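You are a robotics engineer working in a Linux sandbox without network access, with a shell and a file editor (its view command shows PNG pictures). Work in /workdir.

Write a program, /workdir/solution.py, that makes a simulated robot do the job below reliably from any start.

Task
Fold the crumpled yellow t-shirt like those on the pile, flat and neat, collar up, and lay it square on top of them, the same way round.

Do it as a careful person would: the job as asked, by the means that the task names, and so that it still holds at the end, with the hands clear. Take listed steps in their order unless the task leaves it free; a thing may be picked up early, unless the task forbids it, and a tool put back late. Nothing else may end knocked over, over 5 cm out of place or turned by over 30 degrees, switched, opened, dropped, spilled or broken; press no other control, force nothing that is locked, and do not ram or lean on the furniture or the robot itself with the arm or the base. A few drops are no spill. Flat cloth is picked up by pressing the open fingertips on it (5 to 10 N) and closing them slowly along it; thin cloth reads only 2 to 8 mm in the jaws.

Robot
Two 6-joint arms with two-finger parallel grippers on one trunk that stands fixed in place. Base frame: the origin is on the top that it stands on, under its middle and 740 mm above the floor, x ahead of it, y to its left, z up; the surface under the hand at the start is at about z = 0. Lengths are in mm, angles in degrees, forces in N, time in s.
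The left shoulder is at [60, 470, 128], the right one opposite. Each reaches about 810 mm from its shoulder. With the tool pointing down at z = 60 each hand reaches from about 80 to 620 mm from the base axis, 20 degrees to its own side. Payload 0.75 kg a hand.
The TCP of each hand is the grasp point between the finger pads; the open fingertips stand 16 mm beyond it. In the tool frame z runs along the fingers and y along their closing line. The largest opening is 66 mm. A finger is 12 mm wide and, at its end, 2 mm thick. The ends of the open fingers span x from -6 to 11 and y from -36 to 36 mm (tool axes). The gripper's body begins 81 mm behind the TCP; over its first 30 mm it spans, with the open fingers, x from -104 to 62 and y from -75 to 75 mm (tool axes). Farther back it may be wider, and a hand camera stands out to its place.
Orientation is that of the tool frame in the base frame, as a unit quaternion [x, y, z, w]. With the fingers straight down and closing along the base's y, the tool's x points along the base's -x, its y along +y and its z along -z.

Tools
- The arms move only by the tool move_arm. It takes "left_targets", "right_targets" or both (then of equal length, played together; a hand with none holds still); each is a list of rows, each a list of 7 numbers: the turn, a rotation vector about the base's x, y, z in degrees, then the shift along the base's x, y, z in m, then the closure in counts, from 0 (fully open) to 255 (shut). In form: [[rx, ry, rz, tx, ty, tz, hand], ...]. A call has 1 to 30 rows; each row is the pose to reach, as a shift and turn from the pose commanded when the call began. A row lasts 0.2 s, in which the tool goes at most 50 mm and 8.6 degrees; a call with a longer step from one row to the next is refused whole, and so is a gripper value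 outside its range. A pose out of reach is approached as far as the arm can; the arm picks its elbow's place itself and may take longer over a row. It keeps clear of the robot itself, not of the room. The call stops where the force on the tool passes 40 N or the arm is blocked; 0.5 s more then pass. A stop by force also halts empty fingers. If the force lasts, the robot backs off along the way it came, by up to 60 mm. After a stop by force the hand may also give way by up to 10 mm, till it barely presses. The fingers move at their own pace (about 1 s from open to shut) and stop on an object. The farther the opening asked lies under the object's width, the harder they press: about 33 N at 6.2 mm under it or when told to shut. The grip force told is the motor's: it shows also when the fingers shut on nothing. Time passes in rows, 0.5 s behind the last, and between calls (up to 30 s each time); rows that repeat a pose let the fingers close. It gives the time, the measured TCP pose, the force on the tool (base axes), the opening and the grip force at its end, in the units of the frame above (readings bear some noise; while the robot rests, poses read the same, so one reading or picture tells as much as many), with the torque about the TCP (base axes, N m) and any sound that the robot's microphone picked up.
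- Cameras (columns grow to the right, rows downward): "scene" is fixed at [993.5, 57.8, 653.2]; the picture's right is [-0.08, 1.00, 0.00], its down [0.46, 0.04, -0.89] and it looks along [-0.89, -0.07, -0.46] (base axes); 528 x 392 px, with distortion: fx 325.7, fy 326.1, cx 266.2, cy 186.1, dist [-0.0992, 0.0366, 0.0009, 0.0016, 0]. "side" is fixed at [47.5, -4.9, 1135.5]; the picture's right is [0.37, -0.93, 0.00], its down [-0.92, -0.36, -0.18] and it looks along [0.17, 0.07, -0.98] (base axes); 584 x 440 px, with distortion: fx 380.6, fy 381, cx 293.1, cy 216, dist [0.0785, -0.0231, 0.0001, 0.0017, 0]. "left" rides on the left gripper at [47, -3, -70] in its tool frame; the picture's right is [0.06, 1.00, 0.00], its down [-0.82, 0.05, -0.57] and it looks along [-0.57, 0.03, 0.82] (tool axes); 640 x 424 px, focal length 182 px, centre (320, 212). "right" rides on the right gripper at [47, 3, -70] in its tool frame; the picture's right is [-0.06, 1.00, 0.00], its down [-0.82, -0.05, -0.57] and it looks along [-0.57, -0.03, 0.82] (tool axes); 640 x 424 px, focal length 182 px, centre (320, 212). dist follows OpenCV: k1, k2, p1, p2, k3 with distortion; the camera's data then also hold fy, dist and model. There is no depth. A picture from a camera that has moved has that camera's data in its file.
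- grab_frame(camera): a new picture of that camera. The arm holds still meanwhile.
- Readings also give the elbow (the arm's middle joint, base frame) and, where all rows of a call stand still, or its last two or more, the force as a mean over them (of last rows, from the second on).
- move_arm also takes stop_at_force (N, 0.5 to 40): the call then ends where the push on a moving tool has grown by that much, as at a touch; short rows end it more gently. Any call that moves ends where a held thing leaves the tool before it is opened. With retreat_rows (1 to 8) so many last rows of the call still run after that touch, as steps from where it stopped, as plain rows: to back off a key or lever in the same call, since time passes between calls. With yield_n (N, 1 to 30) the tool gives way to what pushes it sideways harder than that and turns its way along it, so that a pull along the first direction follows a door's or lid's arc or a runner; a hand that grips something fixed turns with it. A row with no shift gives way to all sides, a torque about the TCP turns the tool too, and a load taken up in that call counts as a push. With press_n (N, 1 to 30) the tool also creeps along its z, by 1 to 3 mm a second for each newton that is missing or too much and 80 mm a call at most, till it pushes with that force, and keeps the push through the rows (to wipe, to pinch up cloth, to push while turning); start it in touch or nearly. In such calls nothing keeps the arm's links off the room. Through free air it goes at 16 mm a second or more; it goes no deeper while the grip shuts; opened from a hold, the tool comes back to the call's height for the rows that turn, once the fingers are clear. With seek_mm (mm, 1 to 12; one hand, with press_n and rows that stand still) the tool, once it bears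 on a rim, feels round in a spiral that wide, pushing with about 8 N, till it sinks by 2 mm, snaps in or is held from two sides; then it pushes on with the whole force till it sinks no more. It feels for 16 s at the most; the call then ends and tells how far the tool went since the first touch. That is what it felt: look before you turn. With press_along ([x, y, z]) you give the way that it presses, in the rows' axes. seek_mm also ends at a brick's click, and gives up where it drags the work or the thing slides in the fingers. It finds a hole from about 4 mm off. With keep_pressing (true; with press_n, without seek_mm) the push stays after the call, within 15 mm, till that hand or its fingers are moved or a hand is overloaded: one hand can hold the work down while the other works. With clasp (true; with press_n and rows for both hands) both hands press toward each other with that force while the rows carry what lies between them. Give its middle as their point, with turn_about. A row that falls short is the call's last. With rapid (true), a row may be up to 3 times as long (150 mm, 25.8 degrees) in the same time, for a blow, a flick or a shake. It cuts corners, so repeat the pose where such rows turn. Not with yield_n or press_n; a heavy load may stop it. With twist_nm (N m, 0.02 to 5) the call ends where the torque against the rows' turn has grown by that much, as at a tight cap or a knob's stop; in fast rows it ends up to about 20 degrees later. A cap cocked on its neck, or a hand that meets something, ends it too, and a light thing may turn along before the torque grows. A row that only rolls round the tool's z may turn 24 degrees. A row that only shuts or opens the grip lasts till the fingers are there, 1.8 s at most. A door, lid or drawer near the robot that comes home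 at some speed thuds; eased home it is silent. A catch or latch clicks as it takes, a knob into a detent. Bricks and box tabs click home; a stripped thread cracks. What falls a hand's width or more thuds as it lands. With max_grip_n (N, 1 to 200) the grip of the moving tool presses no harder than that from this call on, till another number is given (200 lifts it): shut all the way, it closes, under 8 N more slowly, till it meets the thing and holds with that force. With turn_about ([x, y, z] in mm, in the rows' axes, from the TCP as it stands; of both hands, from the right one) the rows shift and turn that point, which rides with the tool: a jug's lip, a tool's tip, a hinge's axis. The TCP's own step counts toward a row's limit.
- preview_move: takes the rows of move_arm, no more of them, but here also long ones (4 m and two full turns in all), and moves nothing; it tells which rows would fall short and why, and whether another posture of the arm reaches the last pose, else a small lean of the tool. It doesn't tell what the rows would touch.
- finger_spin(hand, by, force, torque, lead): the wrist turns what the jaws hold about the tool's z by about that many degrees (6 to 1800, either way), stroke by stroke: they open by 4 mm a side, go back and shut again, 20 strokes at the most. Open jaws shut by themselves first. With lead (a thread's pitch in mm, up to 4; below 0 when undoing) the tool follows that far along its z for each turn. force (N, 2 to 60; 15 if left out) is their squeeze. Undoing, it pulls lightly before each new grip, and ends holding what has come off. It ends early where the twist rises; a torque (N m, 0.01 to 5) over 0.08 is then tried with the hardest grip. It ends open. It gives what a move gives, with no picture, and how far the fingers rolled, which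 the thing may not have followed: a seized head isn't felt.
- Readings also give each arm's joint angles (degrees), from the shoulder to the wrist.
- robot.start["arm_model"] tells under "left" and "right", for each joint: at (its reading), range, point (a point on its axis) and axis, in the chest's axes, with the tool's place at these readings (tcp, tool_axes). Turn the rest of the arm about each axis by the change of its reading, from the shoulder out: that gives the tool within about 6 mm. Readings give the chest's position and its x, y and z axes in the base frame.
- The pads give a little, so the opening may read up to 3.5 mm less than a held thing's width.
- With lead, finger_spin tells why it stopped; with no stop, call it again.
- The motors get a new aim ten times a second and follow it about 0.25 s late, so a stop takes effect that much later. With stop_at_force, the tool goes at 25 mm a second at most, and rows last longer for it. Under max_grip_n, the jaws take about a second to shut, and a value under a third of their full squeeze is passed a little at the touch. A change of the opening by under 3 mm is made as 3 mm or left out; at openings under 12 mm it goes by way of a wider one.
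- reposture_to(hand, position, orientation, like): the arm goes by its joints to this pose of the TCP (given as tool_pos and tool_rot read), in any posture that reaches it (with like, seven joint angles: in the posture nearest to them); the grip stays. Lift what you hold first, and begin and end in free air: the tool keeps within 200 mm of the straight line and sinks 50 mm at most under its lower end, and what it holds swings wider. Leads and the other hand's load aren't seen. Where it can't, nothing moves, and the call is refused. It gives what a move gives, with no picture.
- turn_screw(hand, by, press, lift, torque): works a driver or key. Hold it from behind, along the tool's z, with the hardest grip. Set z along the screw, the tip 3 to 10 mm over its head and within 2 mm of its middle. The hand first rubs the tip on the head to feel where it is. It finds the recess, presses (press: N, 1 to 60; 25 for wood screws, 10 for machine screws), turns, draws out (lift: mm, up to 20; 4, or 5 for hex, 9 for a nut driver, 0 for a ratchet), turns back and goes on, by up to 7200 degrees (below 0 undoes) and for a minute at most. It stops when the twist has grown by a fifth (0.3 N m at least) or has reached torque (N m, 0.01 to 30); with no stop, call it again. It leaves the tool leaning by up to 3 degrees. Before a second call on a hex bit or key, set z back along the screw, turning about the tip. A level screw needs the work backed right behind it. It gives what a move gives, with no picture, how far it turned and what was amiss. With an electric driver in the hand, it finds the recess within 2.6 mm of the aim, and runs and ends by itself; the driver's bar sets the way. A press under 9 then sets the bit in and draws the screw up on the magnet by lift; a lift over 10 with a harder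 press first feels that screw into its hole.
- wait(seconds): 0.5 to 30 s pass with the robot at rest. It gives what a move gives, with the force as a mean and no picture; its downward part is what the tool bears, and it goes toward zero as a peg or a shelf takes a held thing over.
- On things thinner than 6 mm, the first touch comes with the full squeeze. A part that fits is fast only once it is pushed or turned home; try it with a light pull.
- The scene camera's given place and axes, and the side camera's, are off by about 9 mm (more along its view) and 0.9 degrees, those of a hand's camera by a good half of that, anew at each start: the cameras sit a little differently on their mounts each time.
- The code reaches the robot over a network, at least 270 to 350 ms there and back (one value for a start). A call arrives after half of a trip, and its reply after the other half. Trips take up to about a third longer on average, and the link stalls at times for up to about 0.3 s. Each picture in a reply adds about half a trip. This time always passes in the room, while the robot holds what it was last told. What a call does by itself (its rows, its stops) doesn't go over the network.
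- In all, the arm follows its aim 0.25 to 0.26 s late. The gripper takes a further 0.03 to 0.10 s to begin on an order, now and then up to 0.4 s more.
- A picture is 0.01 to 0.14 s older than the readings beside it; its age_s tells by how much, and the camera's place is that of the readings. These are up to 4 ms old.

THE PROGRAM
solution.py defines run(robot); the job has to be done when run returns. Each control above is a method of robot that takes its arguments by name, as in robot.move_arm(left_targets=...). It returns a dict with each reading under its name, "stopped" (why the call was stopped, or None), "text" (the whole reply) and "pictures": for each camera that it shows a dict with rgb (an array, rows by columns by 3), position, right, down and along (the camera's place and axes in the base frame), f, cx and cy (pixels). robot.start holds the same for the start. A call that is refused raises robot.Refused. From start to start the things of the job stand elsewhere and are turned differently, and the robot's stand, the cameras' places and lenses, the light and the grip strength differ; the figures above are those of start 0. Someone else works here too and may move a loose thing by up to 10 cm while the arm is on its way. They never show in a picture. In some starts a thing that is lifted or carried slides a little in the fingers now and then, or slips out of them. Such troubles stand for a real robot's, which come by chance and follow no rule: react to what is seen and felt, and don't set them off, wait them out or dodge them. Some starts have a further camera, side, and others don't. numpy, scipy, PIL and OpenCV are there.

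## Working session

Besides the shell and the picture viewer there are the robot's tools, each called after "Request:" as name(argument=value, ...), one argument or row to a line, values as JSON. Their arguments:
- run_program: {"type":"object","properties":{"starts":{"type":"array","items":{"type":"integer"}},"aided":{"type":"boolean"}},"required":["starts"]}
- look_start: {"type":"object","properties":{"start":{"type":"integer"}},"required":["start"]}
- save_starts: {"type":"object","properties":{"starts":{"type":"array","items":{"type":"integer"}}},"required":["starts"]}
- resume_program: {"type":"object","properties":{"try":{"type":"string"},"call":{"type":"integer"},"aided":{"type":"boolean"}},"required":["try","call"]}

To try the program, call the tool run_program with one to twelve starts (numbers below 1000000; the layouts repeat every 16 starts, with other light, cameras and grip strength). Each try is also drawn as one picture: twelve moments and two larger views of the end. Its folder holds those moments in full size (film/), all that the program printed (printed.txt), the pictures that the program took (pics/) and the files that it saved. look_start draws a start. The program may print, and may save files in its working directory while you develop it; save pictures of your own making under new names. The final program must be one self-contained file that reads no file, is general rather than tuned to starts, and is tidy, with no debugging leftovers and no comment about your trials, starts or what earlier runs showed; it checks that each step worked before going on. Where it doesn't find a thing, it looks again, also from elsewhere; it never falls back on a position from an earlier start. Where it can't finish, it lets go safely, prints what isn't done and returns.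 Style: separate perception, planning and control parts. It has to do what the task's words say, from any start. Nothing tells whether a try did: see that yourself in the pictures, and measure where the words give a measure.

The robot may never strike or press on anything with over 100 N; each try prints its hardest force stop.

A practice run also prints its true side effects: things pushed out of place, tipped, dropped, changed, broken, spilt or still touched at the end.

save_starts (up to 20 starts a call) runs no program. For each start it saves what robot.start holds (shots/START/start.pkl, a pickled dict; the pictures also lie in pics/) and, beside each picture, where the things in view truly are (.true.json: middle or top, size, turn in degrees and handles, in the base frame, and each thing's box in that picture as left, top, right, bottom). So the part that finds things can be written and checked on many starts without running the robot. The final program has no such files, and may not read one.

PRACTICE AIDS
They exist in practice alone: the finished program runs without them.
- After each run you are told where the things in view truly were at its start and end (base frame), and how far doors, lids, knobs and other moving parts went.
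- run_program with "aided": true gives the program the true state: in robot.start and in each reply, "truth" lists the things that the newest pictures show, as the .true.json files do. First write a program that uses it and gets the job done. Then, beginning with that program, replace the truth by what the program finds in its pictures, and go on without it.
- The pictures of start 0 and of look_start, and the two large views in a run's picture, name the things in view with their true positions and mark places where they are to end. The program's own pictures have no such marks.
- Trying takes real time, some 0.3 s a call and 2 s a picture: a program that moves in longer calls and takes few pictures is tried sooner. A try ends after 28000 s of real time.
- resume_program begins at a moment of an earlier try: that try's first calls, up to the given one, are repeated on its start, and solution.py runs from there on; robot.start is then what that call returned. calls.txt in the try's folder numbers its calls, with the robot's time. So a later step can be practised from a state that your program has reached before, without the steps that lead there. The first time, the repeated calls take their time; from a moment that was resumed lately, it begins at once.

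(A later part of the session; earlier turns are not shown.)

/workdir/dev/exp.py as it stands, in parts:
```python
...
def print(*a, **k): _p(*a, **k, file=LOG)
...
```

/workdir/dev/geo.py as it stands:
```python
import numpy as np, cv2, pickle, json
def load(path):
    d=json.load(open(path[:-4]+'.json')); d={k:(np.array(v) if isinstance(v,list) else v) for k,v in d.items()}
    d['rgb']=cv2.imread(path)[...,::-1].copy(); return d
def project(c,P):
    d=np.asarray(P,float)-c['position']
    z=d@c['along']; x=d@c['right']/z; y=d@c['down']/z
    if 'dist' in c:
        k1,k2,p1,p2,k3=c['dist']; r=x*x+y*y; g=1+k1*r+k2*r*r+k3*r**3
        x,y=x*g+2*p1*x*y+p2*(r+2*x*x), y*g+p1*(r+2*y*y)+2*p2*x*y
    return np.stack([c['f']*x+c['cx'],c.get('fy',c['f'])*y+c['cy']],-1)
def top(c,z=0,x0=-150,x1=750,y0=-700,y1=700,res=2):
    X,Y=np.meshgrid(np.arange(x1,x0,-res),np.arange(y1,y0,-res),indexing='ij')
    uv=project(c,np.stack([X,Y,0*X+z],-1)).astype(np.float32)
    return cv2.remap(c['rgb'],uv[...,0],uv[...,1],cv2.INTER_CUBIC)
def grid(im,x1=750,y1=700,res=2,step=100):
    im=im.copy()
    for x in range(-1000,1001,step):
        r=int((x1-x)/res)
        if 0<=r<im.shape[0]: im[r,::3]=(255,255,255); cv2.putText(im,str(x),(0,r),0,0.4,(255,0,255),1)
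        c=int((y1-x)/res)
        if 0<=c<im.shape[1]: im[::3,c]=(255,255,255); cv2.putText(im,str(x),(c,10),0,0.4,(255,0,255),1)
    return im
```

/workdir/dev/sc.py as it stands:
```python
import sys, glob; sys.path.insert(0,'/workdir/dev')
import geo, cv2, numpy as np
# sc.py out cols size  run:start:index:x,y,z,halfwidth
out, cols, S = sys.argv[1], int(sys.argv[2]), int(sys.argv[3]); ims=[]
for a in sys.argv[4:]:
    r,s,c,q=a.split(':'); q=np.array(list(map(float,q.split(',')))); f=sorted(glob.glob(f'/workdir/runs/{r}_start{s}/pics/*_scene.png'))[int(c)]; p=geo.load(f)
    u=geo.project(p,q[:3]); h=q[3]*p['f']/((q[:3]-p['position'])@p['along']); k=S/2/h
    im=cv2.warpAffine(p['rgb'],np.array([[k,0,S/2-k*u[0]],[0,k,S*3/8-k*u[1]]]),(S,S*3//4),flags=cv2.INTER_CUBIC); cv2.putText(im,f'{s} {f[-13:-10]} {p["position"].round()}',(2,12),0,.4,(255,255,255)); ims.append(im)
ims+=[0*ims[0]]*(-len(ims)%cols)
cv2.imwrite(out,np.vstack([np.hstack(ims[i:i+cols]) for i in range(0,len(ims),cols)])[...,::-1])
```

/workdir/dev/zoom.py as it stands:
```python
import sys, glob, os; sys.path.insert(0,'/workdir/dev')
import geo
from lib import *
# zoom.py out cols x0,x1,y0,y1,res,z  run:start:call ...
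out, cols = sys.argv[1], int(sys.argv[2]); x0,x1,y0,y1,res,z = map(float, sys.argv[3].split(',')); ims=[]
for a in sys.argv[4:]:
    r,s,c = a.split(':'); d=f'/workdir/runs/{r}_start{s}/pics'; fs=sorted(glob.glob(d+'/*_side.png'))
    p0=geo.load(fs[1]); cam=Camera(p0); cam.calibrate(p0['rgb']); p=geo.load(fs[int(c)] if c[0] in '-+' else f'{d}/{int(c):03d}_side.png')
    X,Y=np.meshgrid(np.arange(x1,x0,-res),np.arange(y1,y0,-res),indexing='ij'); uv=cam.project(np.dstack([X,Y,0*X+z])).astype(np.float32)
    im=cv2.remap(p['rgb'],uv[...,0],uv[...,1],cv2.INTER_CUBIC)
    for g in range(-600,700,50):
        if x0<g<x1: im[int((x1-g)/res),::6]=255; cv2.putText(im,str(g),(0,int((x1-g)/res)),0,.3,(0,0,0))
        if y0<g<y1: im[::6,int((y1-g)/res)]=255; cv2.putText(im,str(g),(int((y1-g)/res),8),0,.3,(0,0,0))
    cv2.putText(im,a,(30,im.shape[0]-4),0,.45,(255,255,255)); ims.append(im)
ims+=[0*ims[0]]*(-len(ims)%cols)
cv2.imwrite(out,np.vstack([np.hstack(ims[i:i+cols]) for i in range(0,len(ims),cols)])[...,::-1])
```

Request:
run_program(
  starts=[16,18,19,20,21,22,23,24,25,26,27,29],
  aided=true,
)

```text
start 16: the program ran to its end; ended at 84 s after 32 calls; force stops 0; side effects: child tee is still touched; picture: runs/011_start16/film.png
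truly, at the start (base frame, mm): yellow t-shirt middle [162.0, 74.0, 22.0], its own corners (two of the hem, then the upper outer ends) [[109.0, 58.0, 3.0], [167.0, 79.0, 2.0], [186.0, 8.0, 1.0], [135.0, 194.0, 2.0]], the middle of its top edge [213.0, 102.0, 2.0], 22% lying open; flat washing basket middle [485.0, -390.0, 38.0], turned 0.0 degrees; folded red t-shirt middle [135.0, -251.0, 52.0], turned -90.0 degrees; folded white t-shirt middle [143.0, -245.0, 31.0], turned -89.0 degrees; orange middle [575.0, -170.0, 35.0], turned -90.0 degrees; folded teal t-shirt middle [135.0, -253.0, 10.0], turned -91.0 degrees; mug middle [565.0, 590.0, 48.0], turned 110.0 degrees
truly, at the end (base frame, mm): yellow t-shirt middle [383.0, 134.0, 7.0], its own corners (two of the hem, then the upper outer ends) [[276.0, 101.0, 15.0], [486.0, -119.0, 21.0], [203.0, 4.0, 5.0], [476.0, 372.0, 31.0]], the middle of its top edge [264.0, 253.0, 2.0], 64% lying open; orange middle [575.0, -170.0, 35.0], turned -90.0 degrees; mug middle [565.0, 590.0, 48.0], turned 110.0 degrees; flat washing basket middle [485.0, -390.0, 38.0], turned 0.0 degrees; folded white t-shirt middle [143.0, -245.0, 31.0], turned -89.0 degrees; folded red t-shirt middle [135.0, -251.0, 52.0], turned -90.0 degrees; folded teal t-shirt middle [135.0, -253.0, 10.0], turned -91.0 degrees

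start 18: the program ran to its end; ended at 126 s after 49 calls; force stops 0; side effects: none; picture: runs/011_start18/film.png
truly, at the start (base frame, mm): yellow t-shirt middle [161.0, 77.0, 22.0], its own corners (two of the hem, then the upper outer ends) [[105.0, 74.0, 3.0], [167.0, 81.0, 2.0], [168.0, 7.0, 1.0], [162.0, 200.0, 2.0]], the middle of its top edge [216.0, 93.0, 2.0], 22% lying open; flat washing basket middle [485.0, -390.0, 38.0], turned 0.0 degrees; folded red t-shirt middle [135.0, -251.0, 52.0], turned -90.0 degrees; folded white t-shirt middle [143.0, -245.0, 31.0], turned -89.0 degrees; orange middle [575.0, -170.0, 35.0], turned -90.0 degrees; folded teal t-shirt middle [135.0, -253.0, 10.0], turned -91.0 degrees
truly, at the end (base frame, mm): yellow t-shirt middle [104.0, -249.0, 75.0], its own corners (two of the hem, then the upper outer ends) [[189.0, -191.0, 70.0], [190.0, -299.0, 66.0], [174.0, -219.0, 69.0], [179.0, -214.0, 77.0]], the middle of its top edge [218.0, -263.0, 64.0], 30% lying open; flat washing basket middle [485.0, -390.0, 38.0], turned 0.0 degrees; mug middle [565.0, 590.0, 48.0], turned 110.0 degrees; folded red t-shirt middle [135.0, -251.0, 52.0], turned -90.0 degrees; folded white t-shirt middle [143.0, -245.0, 31.0], turned -89.0 degrees; folded teal t-shirt middle [135.0, -253.0, 10.0], turned -91.0 degrees

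start 19: the program ran to its end; ended at 140 s after 49 calls; force stops 0; side effects: none; picture: runs/011_start19/film.png
truly, at the start (base frame, mm): yellow t-shirt middle [145.0, 144.0, 22.0], its own corners (two of the hem, then the upper outer ends) [[89.0, 143.0, 3.0], [151.0, 148.0, 2.0], [150.0, 74.0, 1.0], [150.0, 267.0, 2.0]], the middle of its top edge [201.0, 158.0, 2.0], 22% lying open; flat washing basket middle [485.0, -390.0, 38.0], turned 0.0 degrees; folded red t-shirt middle [135.0, -251.0, 52.0], turned -90.0 degrees; folded white t-shirt middle [143.0, -245.0, 31.0], turned -89.0 degrees; orange middle [575.0, -170.0, 35.0], turned -90.0 degrees; folded teal t-shirt middle [135.0, -253.0, 10.0], turned -91.0 degrees; mug middle [565.0, 590.0, 48.0], turned 110.0 degrees
truly, at the end (base frame, mm): yellow t-shirt middle [114.0, -259.0, 79.0], its own corners (two of the hem, then the upper outer ends) [[190.0, -250.0, 72.0], [186.0, -264.0, 68.0], [163.0, -206.0, 81.0], [176.0, -278.0, 87.0]], the middle of its top edge [231.0, -267.0, 64.0], 25% lying open; flat washing basket middle [485.0, -390.0, 38.0], turned 0.0 degrees; mug middle [565.0, 590.0, 48.0], turned 110.0 degrees; folded red t-shirt middle [135.0, -251.0, 52.0], turned -90.0 degrees; folded white t-shirt middle [143.0, -245.0, 31.0], turned -89.0 degrees; folded teal t-shirt middle [135.0, -253.0, 10.0], turned -91.0 degrees

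start 20: the program ran to its end; ended at 145 s after 53 calls; force stops 0; side effects: none; picture: runs/011_start20/film.png
truly, at the start (base frame, mm): yellow t-shirt middle [217.0, 75.0, 22.0], its own corners (two of the hem, then the upper outer ends) [[162.0, 74.0, 3.0], [224.0, 79.0, 2.0], [223.0, 5.0, 1.0], [224.0, 198.0, 2.0]], the middle of its top edge [274.0, 89.0, 2.0], 22% lying open; flat washing basket middle [485.0, -390.0, 38.0], turned 0.0 degrees; folded red t-shirt middle [135.0, -251.0, 52.0], turned -90.0 degrees; folded white t-shirt middle [143.0, -245.0, 31.0], turned -89.0 degrees; orange middle [575.0, -170.0, 35.0], turned -90.0 degrees; folded teal t-shirt middle [135.0, -253.0, 10.0], turned -91.0 degrees
truly, at the end (base frame, mm): yellow t-shirt middle [95.0, -252.0, 72.0], its own corners (two of the hem, then the upper outer ends) [[153.0, -133.0, 18.0], [158.0, -333.0, 72.0], [179.0, -241.0, 66.0], [137.0, -267.0, 78.0]], the middle of its top edge [210.0, -231.0, 64.0], 32% lying open; flat washing basket middle [485.0, -390.0, 38.0], turned 0.0 degrees; mug middle [565.0, 590.0, 48.0], turned 110.0 degrees; folded red t-shirt middle [135.0, -251.0, 52.0], turned -90.0 degrees; folded white t-shirt middle [143.0, -245.0, 31.0], turned -89.0 degrees; folded teal t-shirt middle [135.0, -253.0, 10.0], turned -91.0 degrees

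start 21: the program ran to its end; ended at 153 s after 57 calls; force stops 0; side effects: none; picture: runs/011_start21/film.png
truly, at the start (base frame, mm): yellow t-shirt middle [184.0, 84.0, 22.0], its own corners (two of the hem, then the upper outer ends) [[137.0, 54.0, 3.0], [187.0, 90.0, 2.0], [225.0, 27.0, 1.0], [125.0, 192.0, 2.0]], the middle of its top edge [225.0, 125.0, 2.0], 22% lying open; flat washing basket middle [485.0, -390.0, 38.0], turned 0.0 degrees; folded red t-shirt middle [135.0, -251.0, 52.0], turned -90.0 degrees; folded white t-shirt middle [143.0, -245.0, 31.0], turned -89.0 degrees; orange middle [575.0, -170.0, 35.0], turned -90.0 degrees; folded teal t-shirt middle [135.0, -253.0, 10.0], turned -91.0 degrees
truly, at the end (base frame, mm): yellow t-shirt middle [93.0, -257.0, 78.0], its own corners (two of the hem, then the upper outer ends) [[161.0, -153.0, 72.0], [155.0, -324.0, 72.0], [163.0, -234.0, 65.0], [159.0, -279.0, 83.0]], the middle of its top edge [225.0, -275.0, 72.0], 29% lying open; flat washing basket middle [485.0, -390.0, 38.0], turned 0.0 degrees; mug middle [565.0, 590.0, 48.0], turned 110.0 degrees; folded red t-shirt middle [135.0, -251.0, 52.0], turned -90.0 degrees; folded white t-shirt middle [143.0, -245.0, 31.0], turned -89.0 degrees; folded teal t-shirt middle [135.0, -253.0, 10.0], turned -91.0 degrees

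start 22: the program ran to its end; ended at 115 s after 47 calls; force stops 0; side effects: none; picture: runs/011_start22/film.png
truly, at the start (base frame, mm): yellow t-shirt middle [166.0, 82.0, 22.0], its own corners (two of the hem, then the upper outer ends) [[111.0, 82.0, 3.0], [172.0, 86.0, 2.0], [171.0, 12.0, 1.0], [174.0, 205.0, 2.0]], the middle of its top edge [223.0, 95.0, 2.0], 22% lying open; flat washing basket middle [485.0, -390.0, 38.0], turned 0.0 degrees; folded red t-shirt middle [135.0, -251.0, 52.0], turned -90.0 degrees; folded white t-shirt middle [143.0, -245.0, 31.0], turned -89.0 degrees; orange middle [575.0, -170.0, 35.0], turned -90.0 degrees; mug middle [565.0, 590.0, 48.0], turned 110.0 degrees; folded teal t-shirt middle [135.0, -253.0, 10.0], turned -91.0 degrees
truly, at the end (base frame, mm): yellow t-shirt middle [102.0, -251.0, 75.0], its own corners (two of the hem, then the upper outer ends) [[210.0, -213.0, 72.0], [190.0, -295.0, 73.0], [148.0, -238.0, 67.0], [168.0, -282.0, 84.0]], the middle of its top edge [213.0, -256.0, 64.0], 28% lying open; flat washing basket middle [485.0, -390.0, 38.0], turned 0.0 degrees; mug middle [565.0, 590.0, 48.0], turned 110.0 degrees; folded red t-shirt middle [135.0, -251.0, 52.0], turned -90.0 degrees; folded white t-shirt middle [143.0, -245.0, 31.0], turned -89.0 degrees; folded teal t-shirt middle [135.0, -253.0, 10.0], turned -91.0 degrees

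start 23: the program ran to its end; ended at 130 s after 47 calls; force stops 0; side effects: none; picture: runs/011_start23/film.png
truly, at the start (base frame, mm): yellow t-shirt middle [106.0, 149.0, 22.0], its own corners (two of the hem, then the upper outer ends) [[52.0, 139.0, 3.0], [112.0, 153.0, 2.0], [123.0, 81.0, 1.0], [92.0, 271.0, 2.0]], the middle of its top edge [159.0, 171.0, 2.0], 22% lying open; flat washing basket middle [485.0, -390.0, 38.0], turned 0.0 degrees; mug middle [565.0, 590.0, 48.0], turned 110.0 degrees; folded red t-shirt middle [135.0, -251.0, 52.0], turned -90.0 degrees; folded white t-shirt middle [143.0, -245.0, 31.0], turned -89.0 degrees; orange middle [575.0, -170.0, 35.0], turned -90.0 degrees; folded teal t-shirt middle [135.0, -253.0, 10.0], turned -91.0 degrees
truly, at the end (base frame, mm): yellow t-shirt middle [108.0, -252.0, 78.0], its own corners (two of the hem, then the upper outer ends) [[188.0, -225.0, 76.0], [159.0, -340.0, 66.0], [152.0, -269.0, 64.0], [168.0, -264.0, 67.0]], the middle of its top edge [227.0, -233.0, 64.0], 30% lying open; flat washing basket middle [485.0, -390.0, 38.0], turned 0.0 degrees; mug middle [565.0, 590.0, 48.0], turned 110.0 degrees; folded red t-shirt middle [135.0, -251.0, 52.0], turned -90.0 degrees; folded white t-shirt middle [143.0, -245.0, 31.0], turned -89.0 degrees; folded teal t-shirt middle [135.0, -253.0, 10.0], turned -91.0 degrees

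start 24: the program ran to its end; ended at 144 s after 53 calls; force stops 0; side effects: none; picture: runs/011_start24/film.png
truly, at the start (base frame, mm): yellow t-shirt middle [178.0, 84.0, 22.0], its own corners (two of the hem, then the upper outer ends) [[140.0, 44.0, 3.0], [180.0, 91.0, 2.0], [232.0, 39.0, 1.0], [95.0, 175.0, 2.0]], the middle of its top edge [208.0, 134.0, 2.0], 22% lying open; flat washing basket middle [485.0, -390.0, 38.0], turned 0.0 degrees; folded red t-shirt middle [135.0, -251.0, 52.0], turned -90.0 degrees; folded white t-shirt middle [143.0, -245.0, 31.0], turned -89.0 degrees; orange middle [575.0, -170.0, 35.0], turned -90.0 degrees; folded teal t-shirt middle [135.0, -253.0, 10.0], turned -91.0 degrees; mug middle [565.0, 590.0, 48.0], turned 110.0 degrees
truly, at the end (base frame, mm): yellow t-shirt middle [113.0, -256.0, 73.0], its own corners (two of the hem, then the upper outer ends) [[207.0, -184.0, 69.0], [201.0, -321.0, 78.0], [181.0, -239.0, 68.0], [163.0, -271.0, 75.0]], the middle of its top edge [222.0, -245.0, 64.0], 31% lying open; flat washing basket middle [485.0, -390.0, 38.0], turned 0.0 degrees; mug middle [565.0, 590.0, 48.0], turned 110.0 degrees; folded red t-shirt middle [135.0, -252.0, 52.0], turned -90.0 degrees; folded white t-shirt middle [143.0, -245.0, 31.0], turned -89.0 degrees; folded teal t-shirt middle [135.0, -253.0, 10.0], turned -91.0 degrees

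start 25: the program ran to its end; ended at 135 s after 53 calls; force stops 0; side effects: none; picture: runs/011_start25/film.png
truly, at the start (base frame, mm): yellow t-shirt middle [158.0, 151.0, 22.0], its own corners (two of the hem, then the upper outer ends) [[105.0, 134.0, 3.0], [163.0, 156.0, 2.0], [182.0, 85.0, 1.0], [130.0, 270.0, 2.0]], the middle of its top edge [208.0, 179.0, 2.0], 22% lying open; flat washing basket middle [485.0, -390.0, 38.0], turned 0.0 degrees; mug middle [565.0, 590.0, 48.0], turned 110.0 degrees; folded red t-shirt middle [135.0, -251.0, 52.0], turned -90.0 degrees; folded white t-shirt middle [143.0, -245.0, 31.0], turned -89.0 degrees; orange middle [575.0, -170.0, 35.0], turned -90.0 degrees; folded teal t-shirt middle [135.0, -253.0, 10.0], turned -91.0 degrees
truly, at the end (base frame, mm): yellow t-shirt middle [93.0, -255.0, 80.0], its own corners (two of the hem, then the upper outer ends) [[189.0, -173.0, 79.0], [156.0, -299.0, 64.0], [152.0, -221.0, 71.0], [118.0, -305.0, 96.0]], the middle of its top edge [207.0, -276.0, 64.0], 26% lying open; flat washing basket middle [485.0, -390.0, 38.0], turned 0.0 degrees; mug middle [565.0, 590.0, 48.0], turned 110.0 degrees; folded red t-shirt middle [135.0, -251.0, 52.0], turned -90.0 degrees; folded white t-shirt middle [143.0, -245.0, 31.0], turned -89.0 degrees; folded teal t-shirt middle [135.0, -253.0, 10.0], turned -91.0 degrees

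start 26: the program ran to its end; ended at 118 s after 47 calls; force stops 0; side effects: none; picture: runs/011_start26/film.png
truly, at the start (base frame, mm): yellow t-shirt middle [180.0, 98.0, 22.0], its own corners (two of the hem, then the upper outer ends) [[125.0, 89.0, 3.0], [185.0, 102.0, 2.0], [195.0, 29.0, 1.0], [169.0, 220.0, 2.0]], the middle of its top edge [234.0, 119.0, 2.0], 22% lying open; flat washing basket middle [485.0, -390.0, 38.0], turned 0.0 degrees; mug middle [565.0, 590.0, 48.0], turned 110.0 degrees; folded red t-shirt middle [135.0, -251.0, 52.0], turned -90.0 degrees; folded white t-shirt middle [143.0, -245.0, 31.0], turned -89.0 degrees; orange middle [575.0, -170.0, 35.0], turned -90.0 degrees; folded teal t-shirt middle [135.0, -253.0, 10.0], turned -91.0 degrees
truly, at the end (base frame, mm): yellow t-shirt middle [101.0, -250.0, 75.0], its own corners (two of the hem, then the upper outer ends) [[196.0, -214.0, 69.0], [191.0, -309.0, 66.0], [152.0, -244.0, 67.0], [164.0, -256.0, 85.0]], the middle of its top edge [213.0, -255.0, 64.0], 30% lying open; flat washing basket middle [485.0, -390.0, 38.0], turned 0.0 degrees; mug middle [565.0, 590.0, 48.0], turned 110.0 degrees; folded red t-shirt middle [135.0, -251.0, 52.0], turned -90.0 degrees; folded white t-shirt middle [143.0, -245.0, 31.0], turned -89.0 degrees; folded teal t-shirt middle [135.0, -253.0, 10.0], turned -91.0 degrees

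start 27: the program ran to its end; ended at 122 s after 47 calls; force stops 0; side effects: none; picture: runs/011_start27/film.png
truly, at the start (base frame, mm): yellow t-shirt middle [204.0, 130.0, 22.0], its own corners (two of the hem, then the upper outer ends) [[151.0, 112.0, 3.0], [208.0, 135.0, 2.0], [229.0, 64.0, 1.0], [173.0, 249.0, 2.0]], the middle of its top edge [253.0, 159.0, 2.0], 22% lying open; folded red t-shirt middle [135.0, -251.0, 52.0], turned -90.0 degrees; folded white t-shirt middle [143.0, -245.0, 31.0], turned -89.0 degrees; mug middle [565.0, 590.0, 48.0], turned 110.0 degrees; folded teal t-shirt middle [135.0, -253.0, 10.0], turned -91.0 degrees; orange middle [575.0, -170.0, 35.0], turned -90.0 degrees
truly, at the end (base frame, mm): yellow t-shirt middle [98.0, -269.0, 80.0], its own corners (two of the hem, then the upper outer ends) [[152.0, -272.0, 70.0], [169.0, -273.0, 67.0], [163.0, -213.0, 63.0], [136.0, -327.0, 81.0]], the middle of its top edge [216.0, -292.0, 64.0], 24% lying open; flat washing basket middle [485.0, -390.0, 38.0], turned 0.0 degrees; mug middle [565.0, 590.0, 48.0], turned 110.0 degrees; folded red t-shirt middle [135.0, -251.0, 52.0], turned -90.0 degrees; folded white t-shirt middle [143.0, -245.0, 31.0], turned -89.0 degrees; folded teal t-shirt middle [135.0, -253.0, 10.0], turned -91.0 degrees

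start 29: the program ran to its end; ended at 115 s after 47 calls; force stops 0; side effects: none; picture: runs/011_start29/film.png
truly, at the start (base frame, mm): yellow t-shirt middle [133.0, 158.0, 22.0], its own corners (two of the hem, then the upper outer ends) [[86.0, 128.0, 3.0], [136.0, 164.0, 2.0], [174.0, 101.0, 1.0], [74.0, 266.0, 2.0]], the middle of its top edge [174.0, 199.0, 2.0], 22% lying open; flat washing basket middle [485.0, -390.0, 38.0], turned 0.0 degrees; folded red t-shirt middle [135.0, -251.0, 52.0], turned -90.0 degrees; folded white t-shirt middle [143.0, -245.0, 31.0], turned -89.0 degrees; orange middle [575.0, -170.0, 35.0], turned -90.0 degrees; mug middle [565.0, 590.0, 48.0], turned 110.0 degrees; folded teal t-shirt middle [135.0, -253.0, 10.0], turned -91.0 degrees
truly, at the end (base frame, mm): yellow t-shirt middle [113.0, -251.0, 75.0], its own corners (two of the hem, then the upper outer ends) [[204.0, -180.0, 72.0], [195.0, -312.0, 80.0], [162.0, -259.0, 75.0], [180.0, -262.0, 81.0]], the middle of its top edge [229.0, -239.0, 65.0], 31% lying open; flat washing basket middle [485.0, -390.0, 38.0], turned 0.0 degrees; mug middle [565.0, 590.0, 48.0], turned 110.0 degrees; folded red t-shirt middle [133.0, -254.0, 52.0], turned -92.0 degrees; folded white t-shirt middle [143.0, -245.0, 31.0], turned -89.0 degrees; folded teal t-shirt middle [135.0, -254.0, 10.0], turned -91.0 degrees
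```

```bash
cd /workdir; A=""; B=""; for s in 18 19 20 21 22 23 24 25 26 27 29; do A="$A 011:$s:-1"; B="$B 011:$s:-2"; done; python3 dev/zoom.py view/a.png 4 -30,290,-400,-100,0.8,85 $A; python3 dev/zoom.py view/b.png 6 50,590,-90,310,1.5,8 $B; for s in 18 19 20 21 22 23 24 25 26 27 29; do echo "== $s $(grep VARIANT runs/011_start$s/log.txt | cut -c9-) held: $(grep PINCH runs/011_start$s/log.txt | tail -8 | sed -E 's/PINCH (.).*width ([0-9]+).*held ([0-9.]+).*/\1\2:\3/' | tr '\n' ' ')"; grep -E "STRIP|RESULT" runs/011_start$s/log.txt | tr -s ' ' | tr '\n' ' '; grep ' pic ' runs/011_start$s/log.txt | tail -2 | awk '{printf "top %s ", $NF}'; echo; done
```

```text
== 18 stretch 0 over 0 tw 34 inset 28 hw 66 held: r34:4.6 l34:2.0 r34:4.4 l44:4.8 l34:4.0 r34:2.8 l66:6.6 r66:5.6 
STRIP [115. 16.] 23 [-87. 79.] [-84. 85.] [-84. 86.] [-80. 85.] [-89. 85.] 416.0 neck [-26. 416.] RESULT [ 4. -21.] 5 [211. 228.] 0.9 top 28.0 top 96.0 
== 19 stretch 8 over 0 tw 34 inset 42 hw 66 held: r34:2.6 l34:4.1 r34:4.8 l34:3.0 r34:2.2 r44:3.0 l66:7.8 r66:6.7 
STRIP [112. 20.] 27 [-67. 72.] [-72. 71.] [-74. 71.] [-76. 78.] [-75. 77.] 427.0 neck [-12. 427.] RESULT [-9. -8.] -4 [171. 228.] 0.9 top 32.0 top 107.0 
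== 20 stretch 16 over 0 tw 34 inset 28 hw 54 held: r34:2.2 r44:3.2 l34:4.2 r34:1.9 r44:3.4 l54:4.0 r54:6.5 l64:6.5 
STRIP [142. 21.] 24 [-89. 91.] [-88. 87.] [-88. 86.] [-84. 85.] [-78. 83.] 421.0 neck [ 0. 421.] RESULT [ 1. -28.] 6 [212. 227.] 0.93 top 31.0 top 102.0 
== 21 stretch 0 over 0 tw 44 inset 42 hw 54 held: r44:2.0 r54:2.2 l44:3.8 r44:3.0 l54:4.2 r54:4.0 l64:5.0 r64:6.0 
STRIP [124. 30.] 21 [-91. 93.] [-82. 87.] [-79. 72.] [-81. 80.] [-79. 89.] 424.0 neck [ -4. 424.] RESULT [ -1. -24.] -3 [200. 232.] 0.89 top 37.0 top 111.0 
== 22 stretch 8 over 0 tw 44 inset 28 hw 66 held: l34:2.4 r34:2.2 l44:3.4 r44:3.2 l44:3.2 r44:4.0 l66:6.8 r66:6.2 
STRIP [124. 7.] 27 [-83. 84.] [-86. 85.] [-87. 87.] [-85. 86.] [-87. 88.] 430.0 neck [ -0. 430.] RESULT [ 3. -25.] -1 [198. 226.] 0.9 top 30.0 top 99.0 
== 23 stretch 16 over 0 tw 44 inset 42 hw 66 held: l34:4.4 r34:4.4 l44:3.7 r44:4.1 l44:5.2 r44:6.3 l66:5.2 r66:6.7 
STRIP [145. 11.] 29 [-90. 88.] [-89. 90.] [-91. 92.] [-93. 91.] [-91. 93.] 419.0 neck [ 22. 419.] RESULT [ 1. -18.] 4 [205. 238.] 0.89 top 34.0 top 108.0 
== 24 stretch 0 over 10 tw 34 inset 28 hw 54 held: l34:2.5 r34:4.2 l34:3.9 r34:4.9 l34:2.9 r34:2.7 l54:5.7 r54:6.4 
STRIP [109. 22.] 16 [-85. 91.] [-88. 91.] [-90. 87.] [-91. 88.] [-89. 98.] 429.0 neck [ -0. 429.] RESULT [ -3. -14.] 1 [224. 225.] 0.89 top 26.0 top 99.0 
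== 25 stretch 8 over 10 tw 34 inset 42 hw 54 held: r44:3.9 l34:2.8 r34:2.2 r44:3.1 l54:5.0 r54:4.8 l64:7.3 r64:5.9 
STRIP [109. 31.] 29 [-90. 81.] [-85. 88.] [-78. 83.] [-82. 80.] [-81. 82.] 432.0 neck [ -6. 432.] RESULT [ -3. -28.] -3 [183. 220.] 0.91 top 30.0 top 107.0 
== 26 stretch 16 over 10 tw 34 inset 28 hw 66 held: l34:3.0 r34:4.6 l34:4.2 r34:4.2 l34:3.6 r34:3.6 l66:7.0 r66:6.3 
STRIP [125. 12.] 26 [-91. 92.] [-90. 92.] [-89. 88.] [-90. 89.] [-90. 93.] 434.0 neck [ -6. 434.] RESULT [ 3. -23.] 0 [210. 224.] 0.92 top 28.0 top 96.0 
== 27 stretch 0 over 10 tw 44 inset 42 hw 66 held: l34:4.8 r34:4.8 l44:4.2 r44:3.9 l44:4.5 r44:3.9 l66:12.6 r66:6.2 
STRIP [110. 9.] 31 [-70. 87.] [-74. 78.] [-76. 61.] [-69. 81.] [-75. 79.] 426.0 neck [ -2. 426.] RESULT [-17. -21.] -7 [162. 234.] 0.91 top 37.0 top 105.0 
== 29 stretch 16 over 10 tw 44 inset 42 hw 54 held: l34:4.8 r34:3.8 l44:3.4 r44:3.6 l44:4.3 r44:5.3 l54:7.0 r54:6.7 
STRIP [117. 8.] 24 [-91. 86.] [-90. 92.] [-90. 91.] [-93. 93.] [-100. 98.] 424.0 neck [ -2. 424.] RESULT [ 0. -10.] 5 [223. 235.] 0.86 top 24.0 top 102.0 
```

View /workdir/view/a.png

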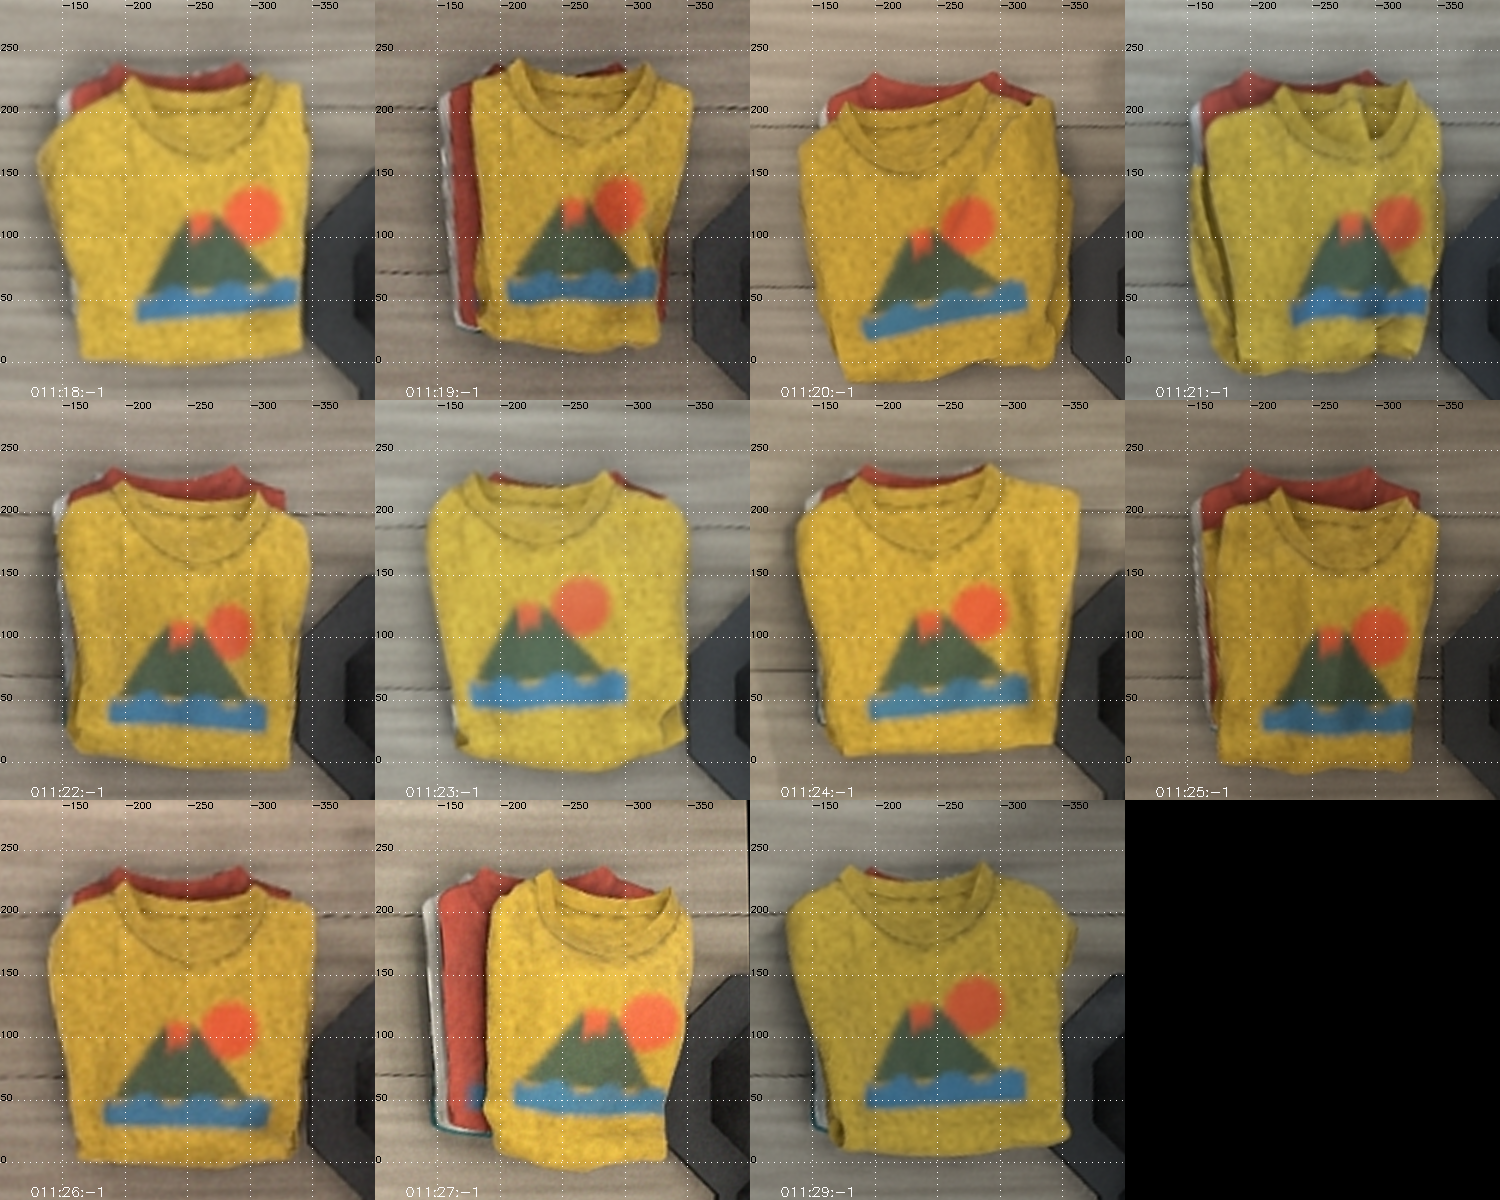

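View /workdir/view/b.png

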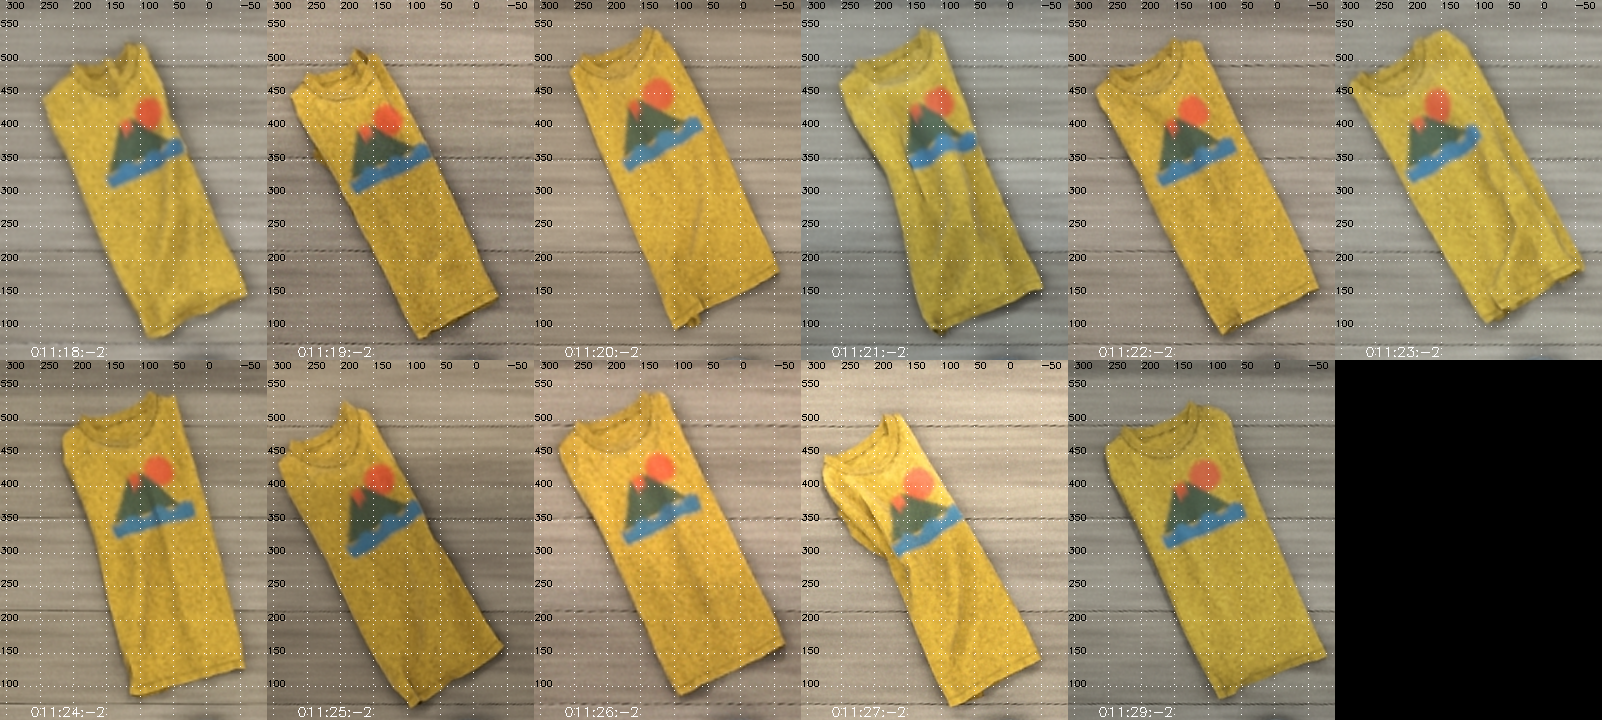

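```bash
cd /workdir; A=""; for s in 22 26 23 29; do A="$A 011:$s:-3:295,-251,180,170 011:$s:-2:125,-251,90,170 011:$s:-1:125,-251,70,170"; done; python3 dev/sc.py view/a.png 6 266 $A;  python3 - <<'EOF'
import json
for t in json.load(open('/workdir/shots/22/pics/000_side.true.json'))['things']:
    if 'shirt' in t['name']: print(t)
EOF
for s in 18 20 23 26 29 27; do echo == $s; grep -E "FLAT|EDGE|ACT tuck|taut|neck \[.*\]$" runs/011_start$s/log.txt | grep -v STRIP | sed 's/array//g' | tr -s ' ' | cut -c1-200; done; A=""; for s in 18 20 23 26 29 27; do A="$A 011:$s:-4"; done; for s in 18 20 23 26 29 27; do A="$A 011:$s:-3"; done;  python3 dev/zoom.py view/b.png 6 40,590,-150,380,2,4 $A
```

```text
{'name': 'yellow t-shirt', 'centre': [166.0, 82.0, 22.0], 'corners': [[276.0, 67.0, 11.0], [164.0, 211.0, 5.0], [58.0, 112.0, 15.0], [130.0, -6.0, 17.0]], 'top_z': 65.0, 'own_corners': [[111.0, 82.0, 3.0], [172.0, 86.0, 2.0], [171.0, 12.0, 1.0], [174.0, 205.0, 2.0]], 'lies_open': 0.22, 'neck': [223.0, 95.0, 2.0], 'box': [217, 219, 312, 315]}
{'name': 'folded red t-shirt', 'centre': [135.0, -251.0, 52.0], 'size': [189.0, 229.0, 21.0], 'yaw': -90.0, 'tilt': 0, 'foot_top_z': [42.0, 62.0], 'box': [373, 211, 466, 313]}
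{'name': 'folded white t-shirt', 'centre': [143.0, -245.0, 31.0], 'size': [189.0, 229.0, 21.0], 'yaw': -89.0, 'tilt': 0, 'foot_top_z': [18.0, 43.0], 'box': [369, 214, 425, 313]}
{'name': 'folded teal t-shirt', 'centre': [135.0, -253.0, 10.0], 'size': [189.0, 229.0, 21.0], 'yaw': -91.0, 'tilt': 0, 'foot_top_z': [-2.0, 22.0], 'box': [380, 281, 459, 315]}
== 18
FLAT [125. 23.] 23 W [-150. 152.] [-154. 159.] L 380.0 u -198.0 180.0 print 22.643407180332606 neck 22
ACT tuck -1 85 -10.0 364.0 v0 0 D 365.0 pull 31.0
 taut (([-1., -0.]), ([-7., 5.]), 4.4) (([-6., 2.]), ([-5., -2.]), 4.2)
EDGE [-101. -99. -99. -98. -97. -99. -99. -96. -94.] [130. 129. 131. 129. 129. 144. 150. 151. 120.]
 neck [-22. 412.]
ACT tuck 1 85 7.0 387.0 v0 -8 D 365.0 pull 25.0
 taut (([ 2., -2.]), ([10., -5.]), 4.0) (([1., 5.]), ([6., 6.]), 2.8)
== 20
FLAT [119. 24.] 21 W [-142. 141.] [-152. 150.] L 418.0 u -202.0 192.0 print 16.24238400002525 neck 10
ACT tuck -1 85 -2.0 374.0 v0 0 D 381.0 pull 46.0
 taut (([-4., -6.]), ([-7., 3.]), 4.2) (([-8., 9.]), ([-9., -3.]), 3.2)
EDGE [-108. -106. -106. -104. -104. -101. -98. -96. -93.] [119. 124. 131. 136. 140. 145. 179. 186. 166.]
 neck [ 10. 426.]
ACT tuck 1 85 3.0 413.0 v0 12 D 381.0 pull 10.0
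 taut (([ 1., -5.]), ([11., -6.]), 4.1) (([1., 1.]), ([6., 5.]), 3.4)
== 23
FLAT [124. 19.] 29 W [-140. 143.] [-151. 160.] L 399.0 u -207.0 168.0 print 22.534617531013577 neck 24
ACT tuck -1 85 -16.0 370.0 v0 0 D 381.0 pull 35.0
 taut (([-2., -2.]), ([-6., 3.]), 3.7) (([-1., 4.]), ([12., 8.]), 4.1)
EDGE [-114. -107. -108. -110. -110. -110. -109. -111. -111.] [133. 139. 142. 144. 146. 147. 158. 165. 165.]
 neck [ 14. 434.]
ACT tuck 1 85 13.0 424.0 v0 13 D 381.0 pull 9.0
 taut (([ 3., -6.]), ([ 7., -3.]), 5.2) (([1., 3.]), ([5., 8.]), 6.3)
== 26
FLAT [121. 23.] 25 W [-146. 146.] [-149. 145.] L 399.0 u -211.0 179.0 print 26.190284614202884 neck 24
ACT tuck -1 85 -8.0 380.0 v0 0 D 381.0 pull 32.0
 taut (([-1., 1.]), ([-8., 5.]), 4.2) (([0., 1.]), ([16., 8.]), 4.0)
EDGE [-106. -105. -103. -103. -101. -102. -102. -101. -99.] [123. 131. 131. 133. 132. 134. 157. 168. 156.]
 neck [-12. 429.]
ACT tuck 1 85 4.0 407.0 v0 -1 D 381.0 pull 17.0
 taut (([-1., -2.]), ([-12., 5.]), 3.6) (([2., 2.]), ([7., 7.]), 3.6)
== 29
FLAT [115. 13.] 23 W [-146. 151.] [-153. 161.] L 390.0 u -200.0 183.0 print 22.28345636298421 neck 24
ACT tuck -1 85 -7.0 373.0 v0 0 D 381.0 pull 41.0
 taut (([-4., -2.]), ([-7., 4.]), 3.4) (([-6., 4.]), ([-11., -4.]), 3.6)
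EDGE [-114. -112. -111. -111. -111. -111. -108. -107. -109.] [127. 131. 134. 134. 135. 135. 156. 161. 151.]
 neck [-10. 424.]
ACT tuck 1 85 4.0 409.0 v0 -6 D 381.0 pull 16.0
 taut (([ 3., -1.]), ([2., 1.]), 4.3) (([2., 2.]), ([6., 6.]), 3.1)
== 27
FLAT [121. 13.] 30 W [-152. 149.] [-157. 152.] L 405.0 u -200.0 153.0 print 21.9616442571984 neck 27
ACT tuck -1 85 -13.0 378.0 v0 0 D 365.0 pull 14.0
 taut (([-3., 1.]), ([-7., 4.]), 4.2) (([-2., -3.]), ([-6., -4.]), 3.9)
EDGE [-106. -104. -104. -104. -103. -103. -103. -104. -106.] [137. 139. 138. 135. 134. 128. 149. 165. 147.]
 neck [ 2. 424.]
ACT tuck 1 85 -6.0 401.0 v0 -7 D 365.0 pull -2.0
 taut (([ 3., -3.]), ([10., -4.]), 4.2) (([1., 3.]), ([5., 7.]), 3.9)
```

View /workdir/view/a.png

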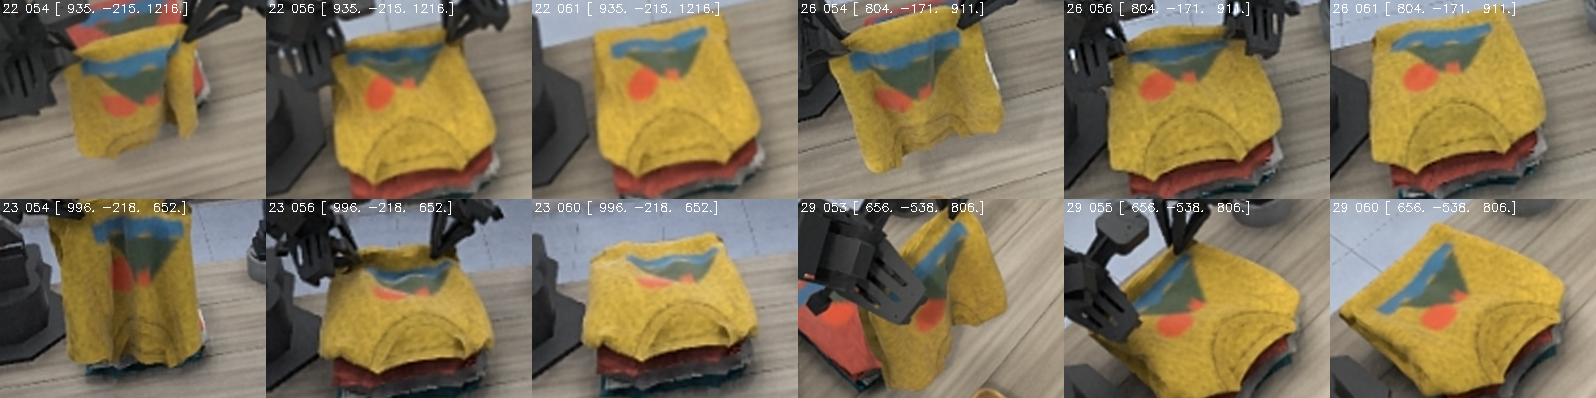

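View /workdir/view/b.png

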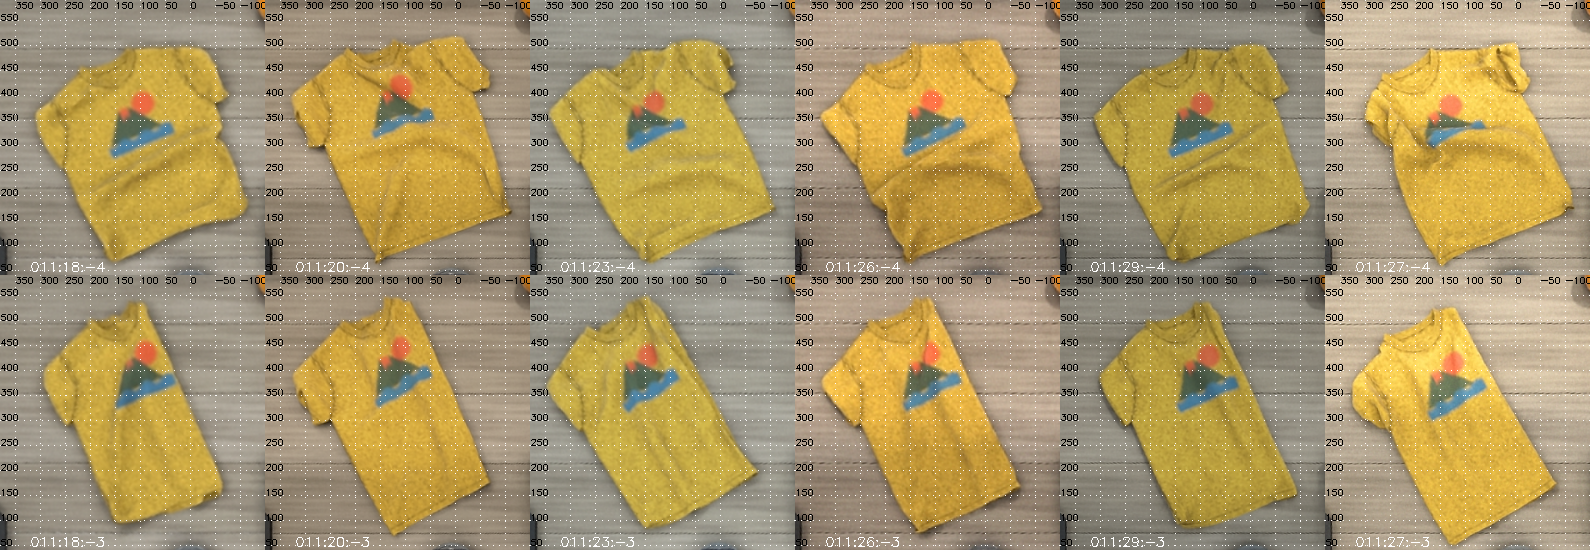

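```bash
cd /workdir; for s in 16 18 19 20 21 22 23 24 25 26 27 29; do echo "$s: $(grep -E 'ACT (hang|both|apex|hem|rehang)|ROLLED|SETBACK|line length' runs/011_start$s/log.txt | tr -s ' ' | sed 's/ACT //' | tr '\n' ';' | cut -c1-220)"; done; python3 - <<'EOF'
import glob,cv2,numpy as np
ims=[]
for s in (16,18,19,20,21,23,24,25,29):
    for f in sorted(glob.glob(f'/workdir/runs/011_start{s}/v*.png')):
        if not any(k in f for k in ('line','draped','apex')): continue
        im=cv2.imread(f)[10:340,50:520]; im=cv2.resize(im,(228,160),interpolation=cv2.INTER_AREA); cv2.putText(im,f'{s} '+f.split('/')[-1][1:-4],(2,156),0,.4,(255,255,255),1); ims.append(im)
ims+=[0*ims[0]]*(-len(ims)%7); cv2.imwrite('/workdir/view/a.png',np.vstack([np.hstack(ims[i:i+7]) for i in range(0,len(ims),7)]))
EOF
A=""; for k in -4 -3; do for s in 18 19 20 23 25 26 27 29; do A="$A 011:$s:$k"; done; done;  python3 dev/zoom.py view/b.png 4 390,560,0,320,0.85,4 $A
```

```text
16: hang [126. 196.] 0.33; line length 447.0;both;SETBACK empty;hang [323. 550.] 0.26; line length 463.0;both;SETBACK the right hand cannot reach [543. 143. 25.];hang [350. 572.] 0.24; line length 487.0;both;
18: hang [155. 204.] 0.33; line length 492.0;both;ROLLED;hem;
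19: hang [143. 272.] 0.34; line length 453.0;both;hem;
20: hang [216. 204.] 0.32; line length 451.0;both;hem;
21: hang [115. 191.] 0.33; line length 487.0;both;apex right 467.0 [204. 5.] deep 291;ROLLED;hem;
22: hang [166. 210.] 0.33; line length 469.0;both;hem;
23: hang [ 83. 275.] 0.32; line length 459.0;both;hem;
24: hang [ 87. 172.] 0.33; line length 460.0;both;apex right 458.0 [195. 10.] deep 300;ROLLED;hem;
25: hang [119. 273.] 0.33; line length 438.0;both;hem;
26: hang [162. 224.] 0.34; line length 463.0;both;hem;
27: hang [166. 252.] 0.33; line length 441.0;both;hem;
29: hang [ 68. 267.] 0.33; line length 479.0;both;ROLLED;hem;
```

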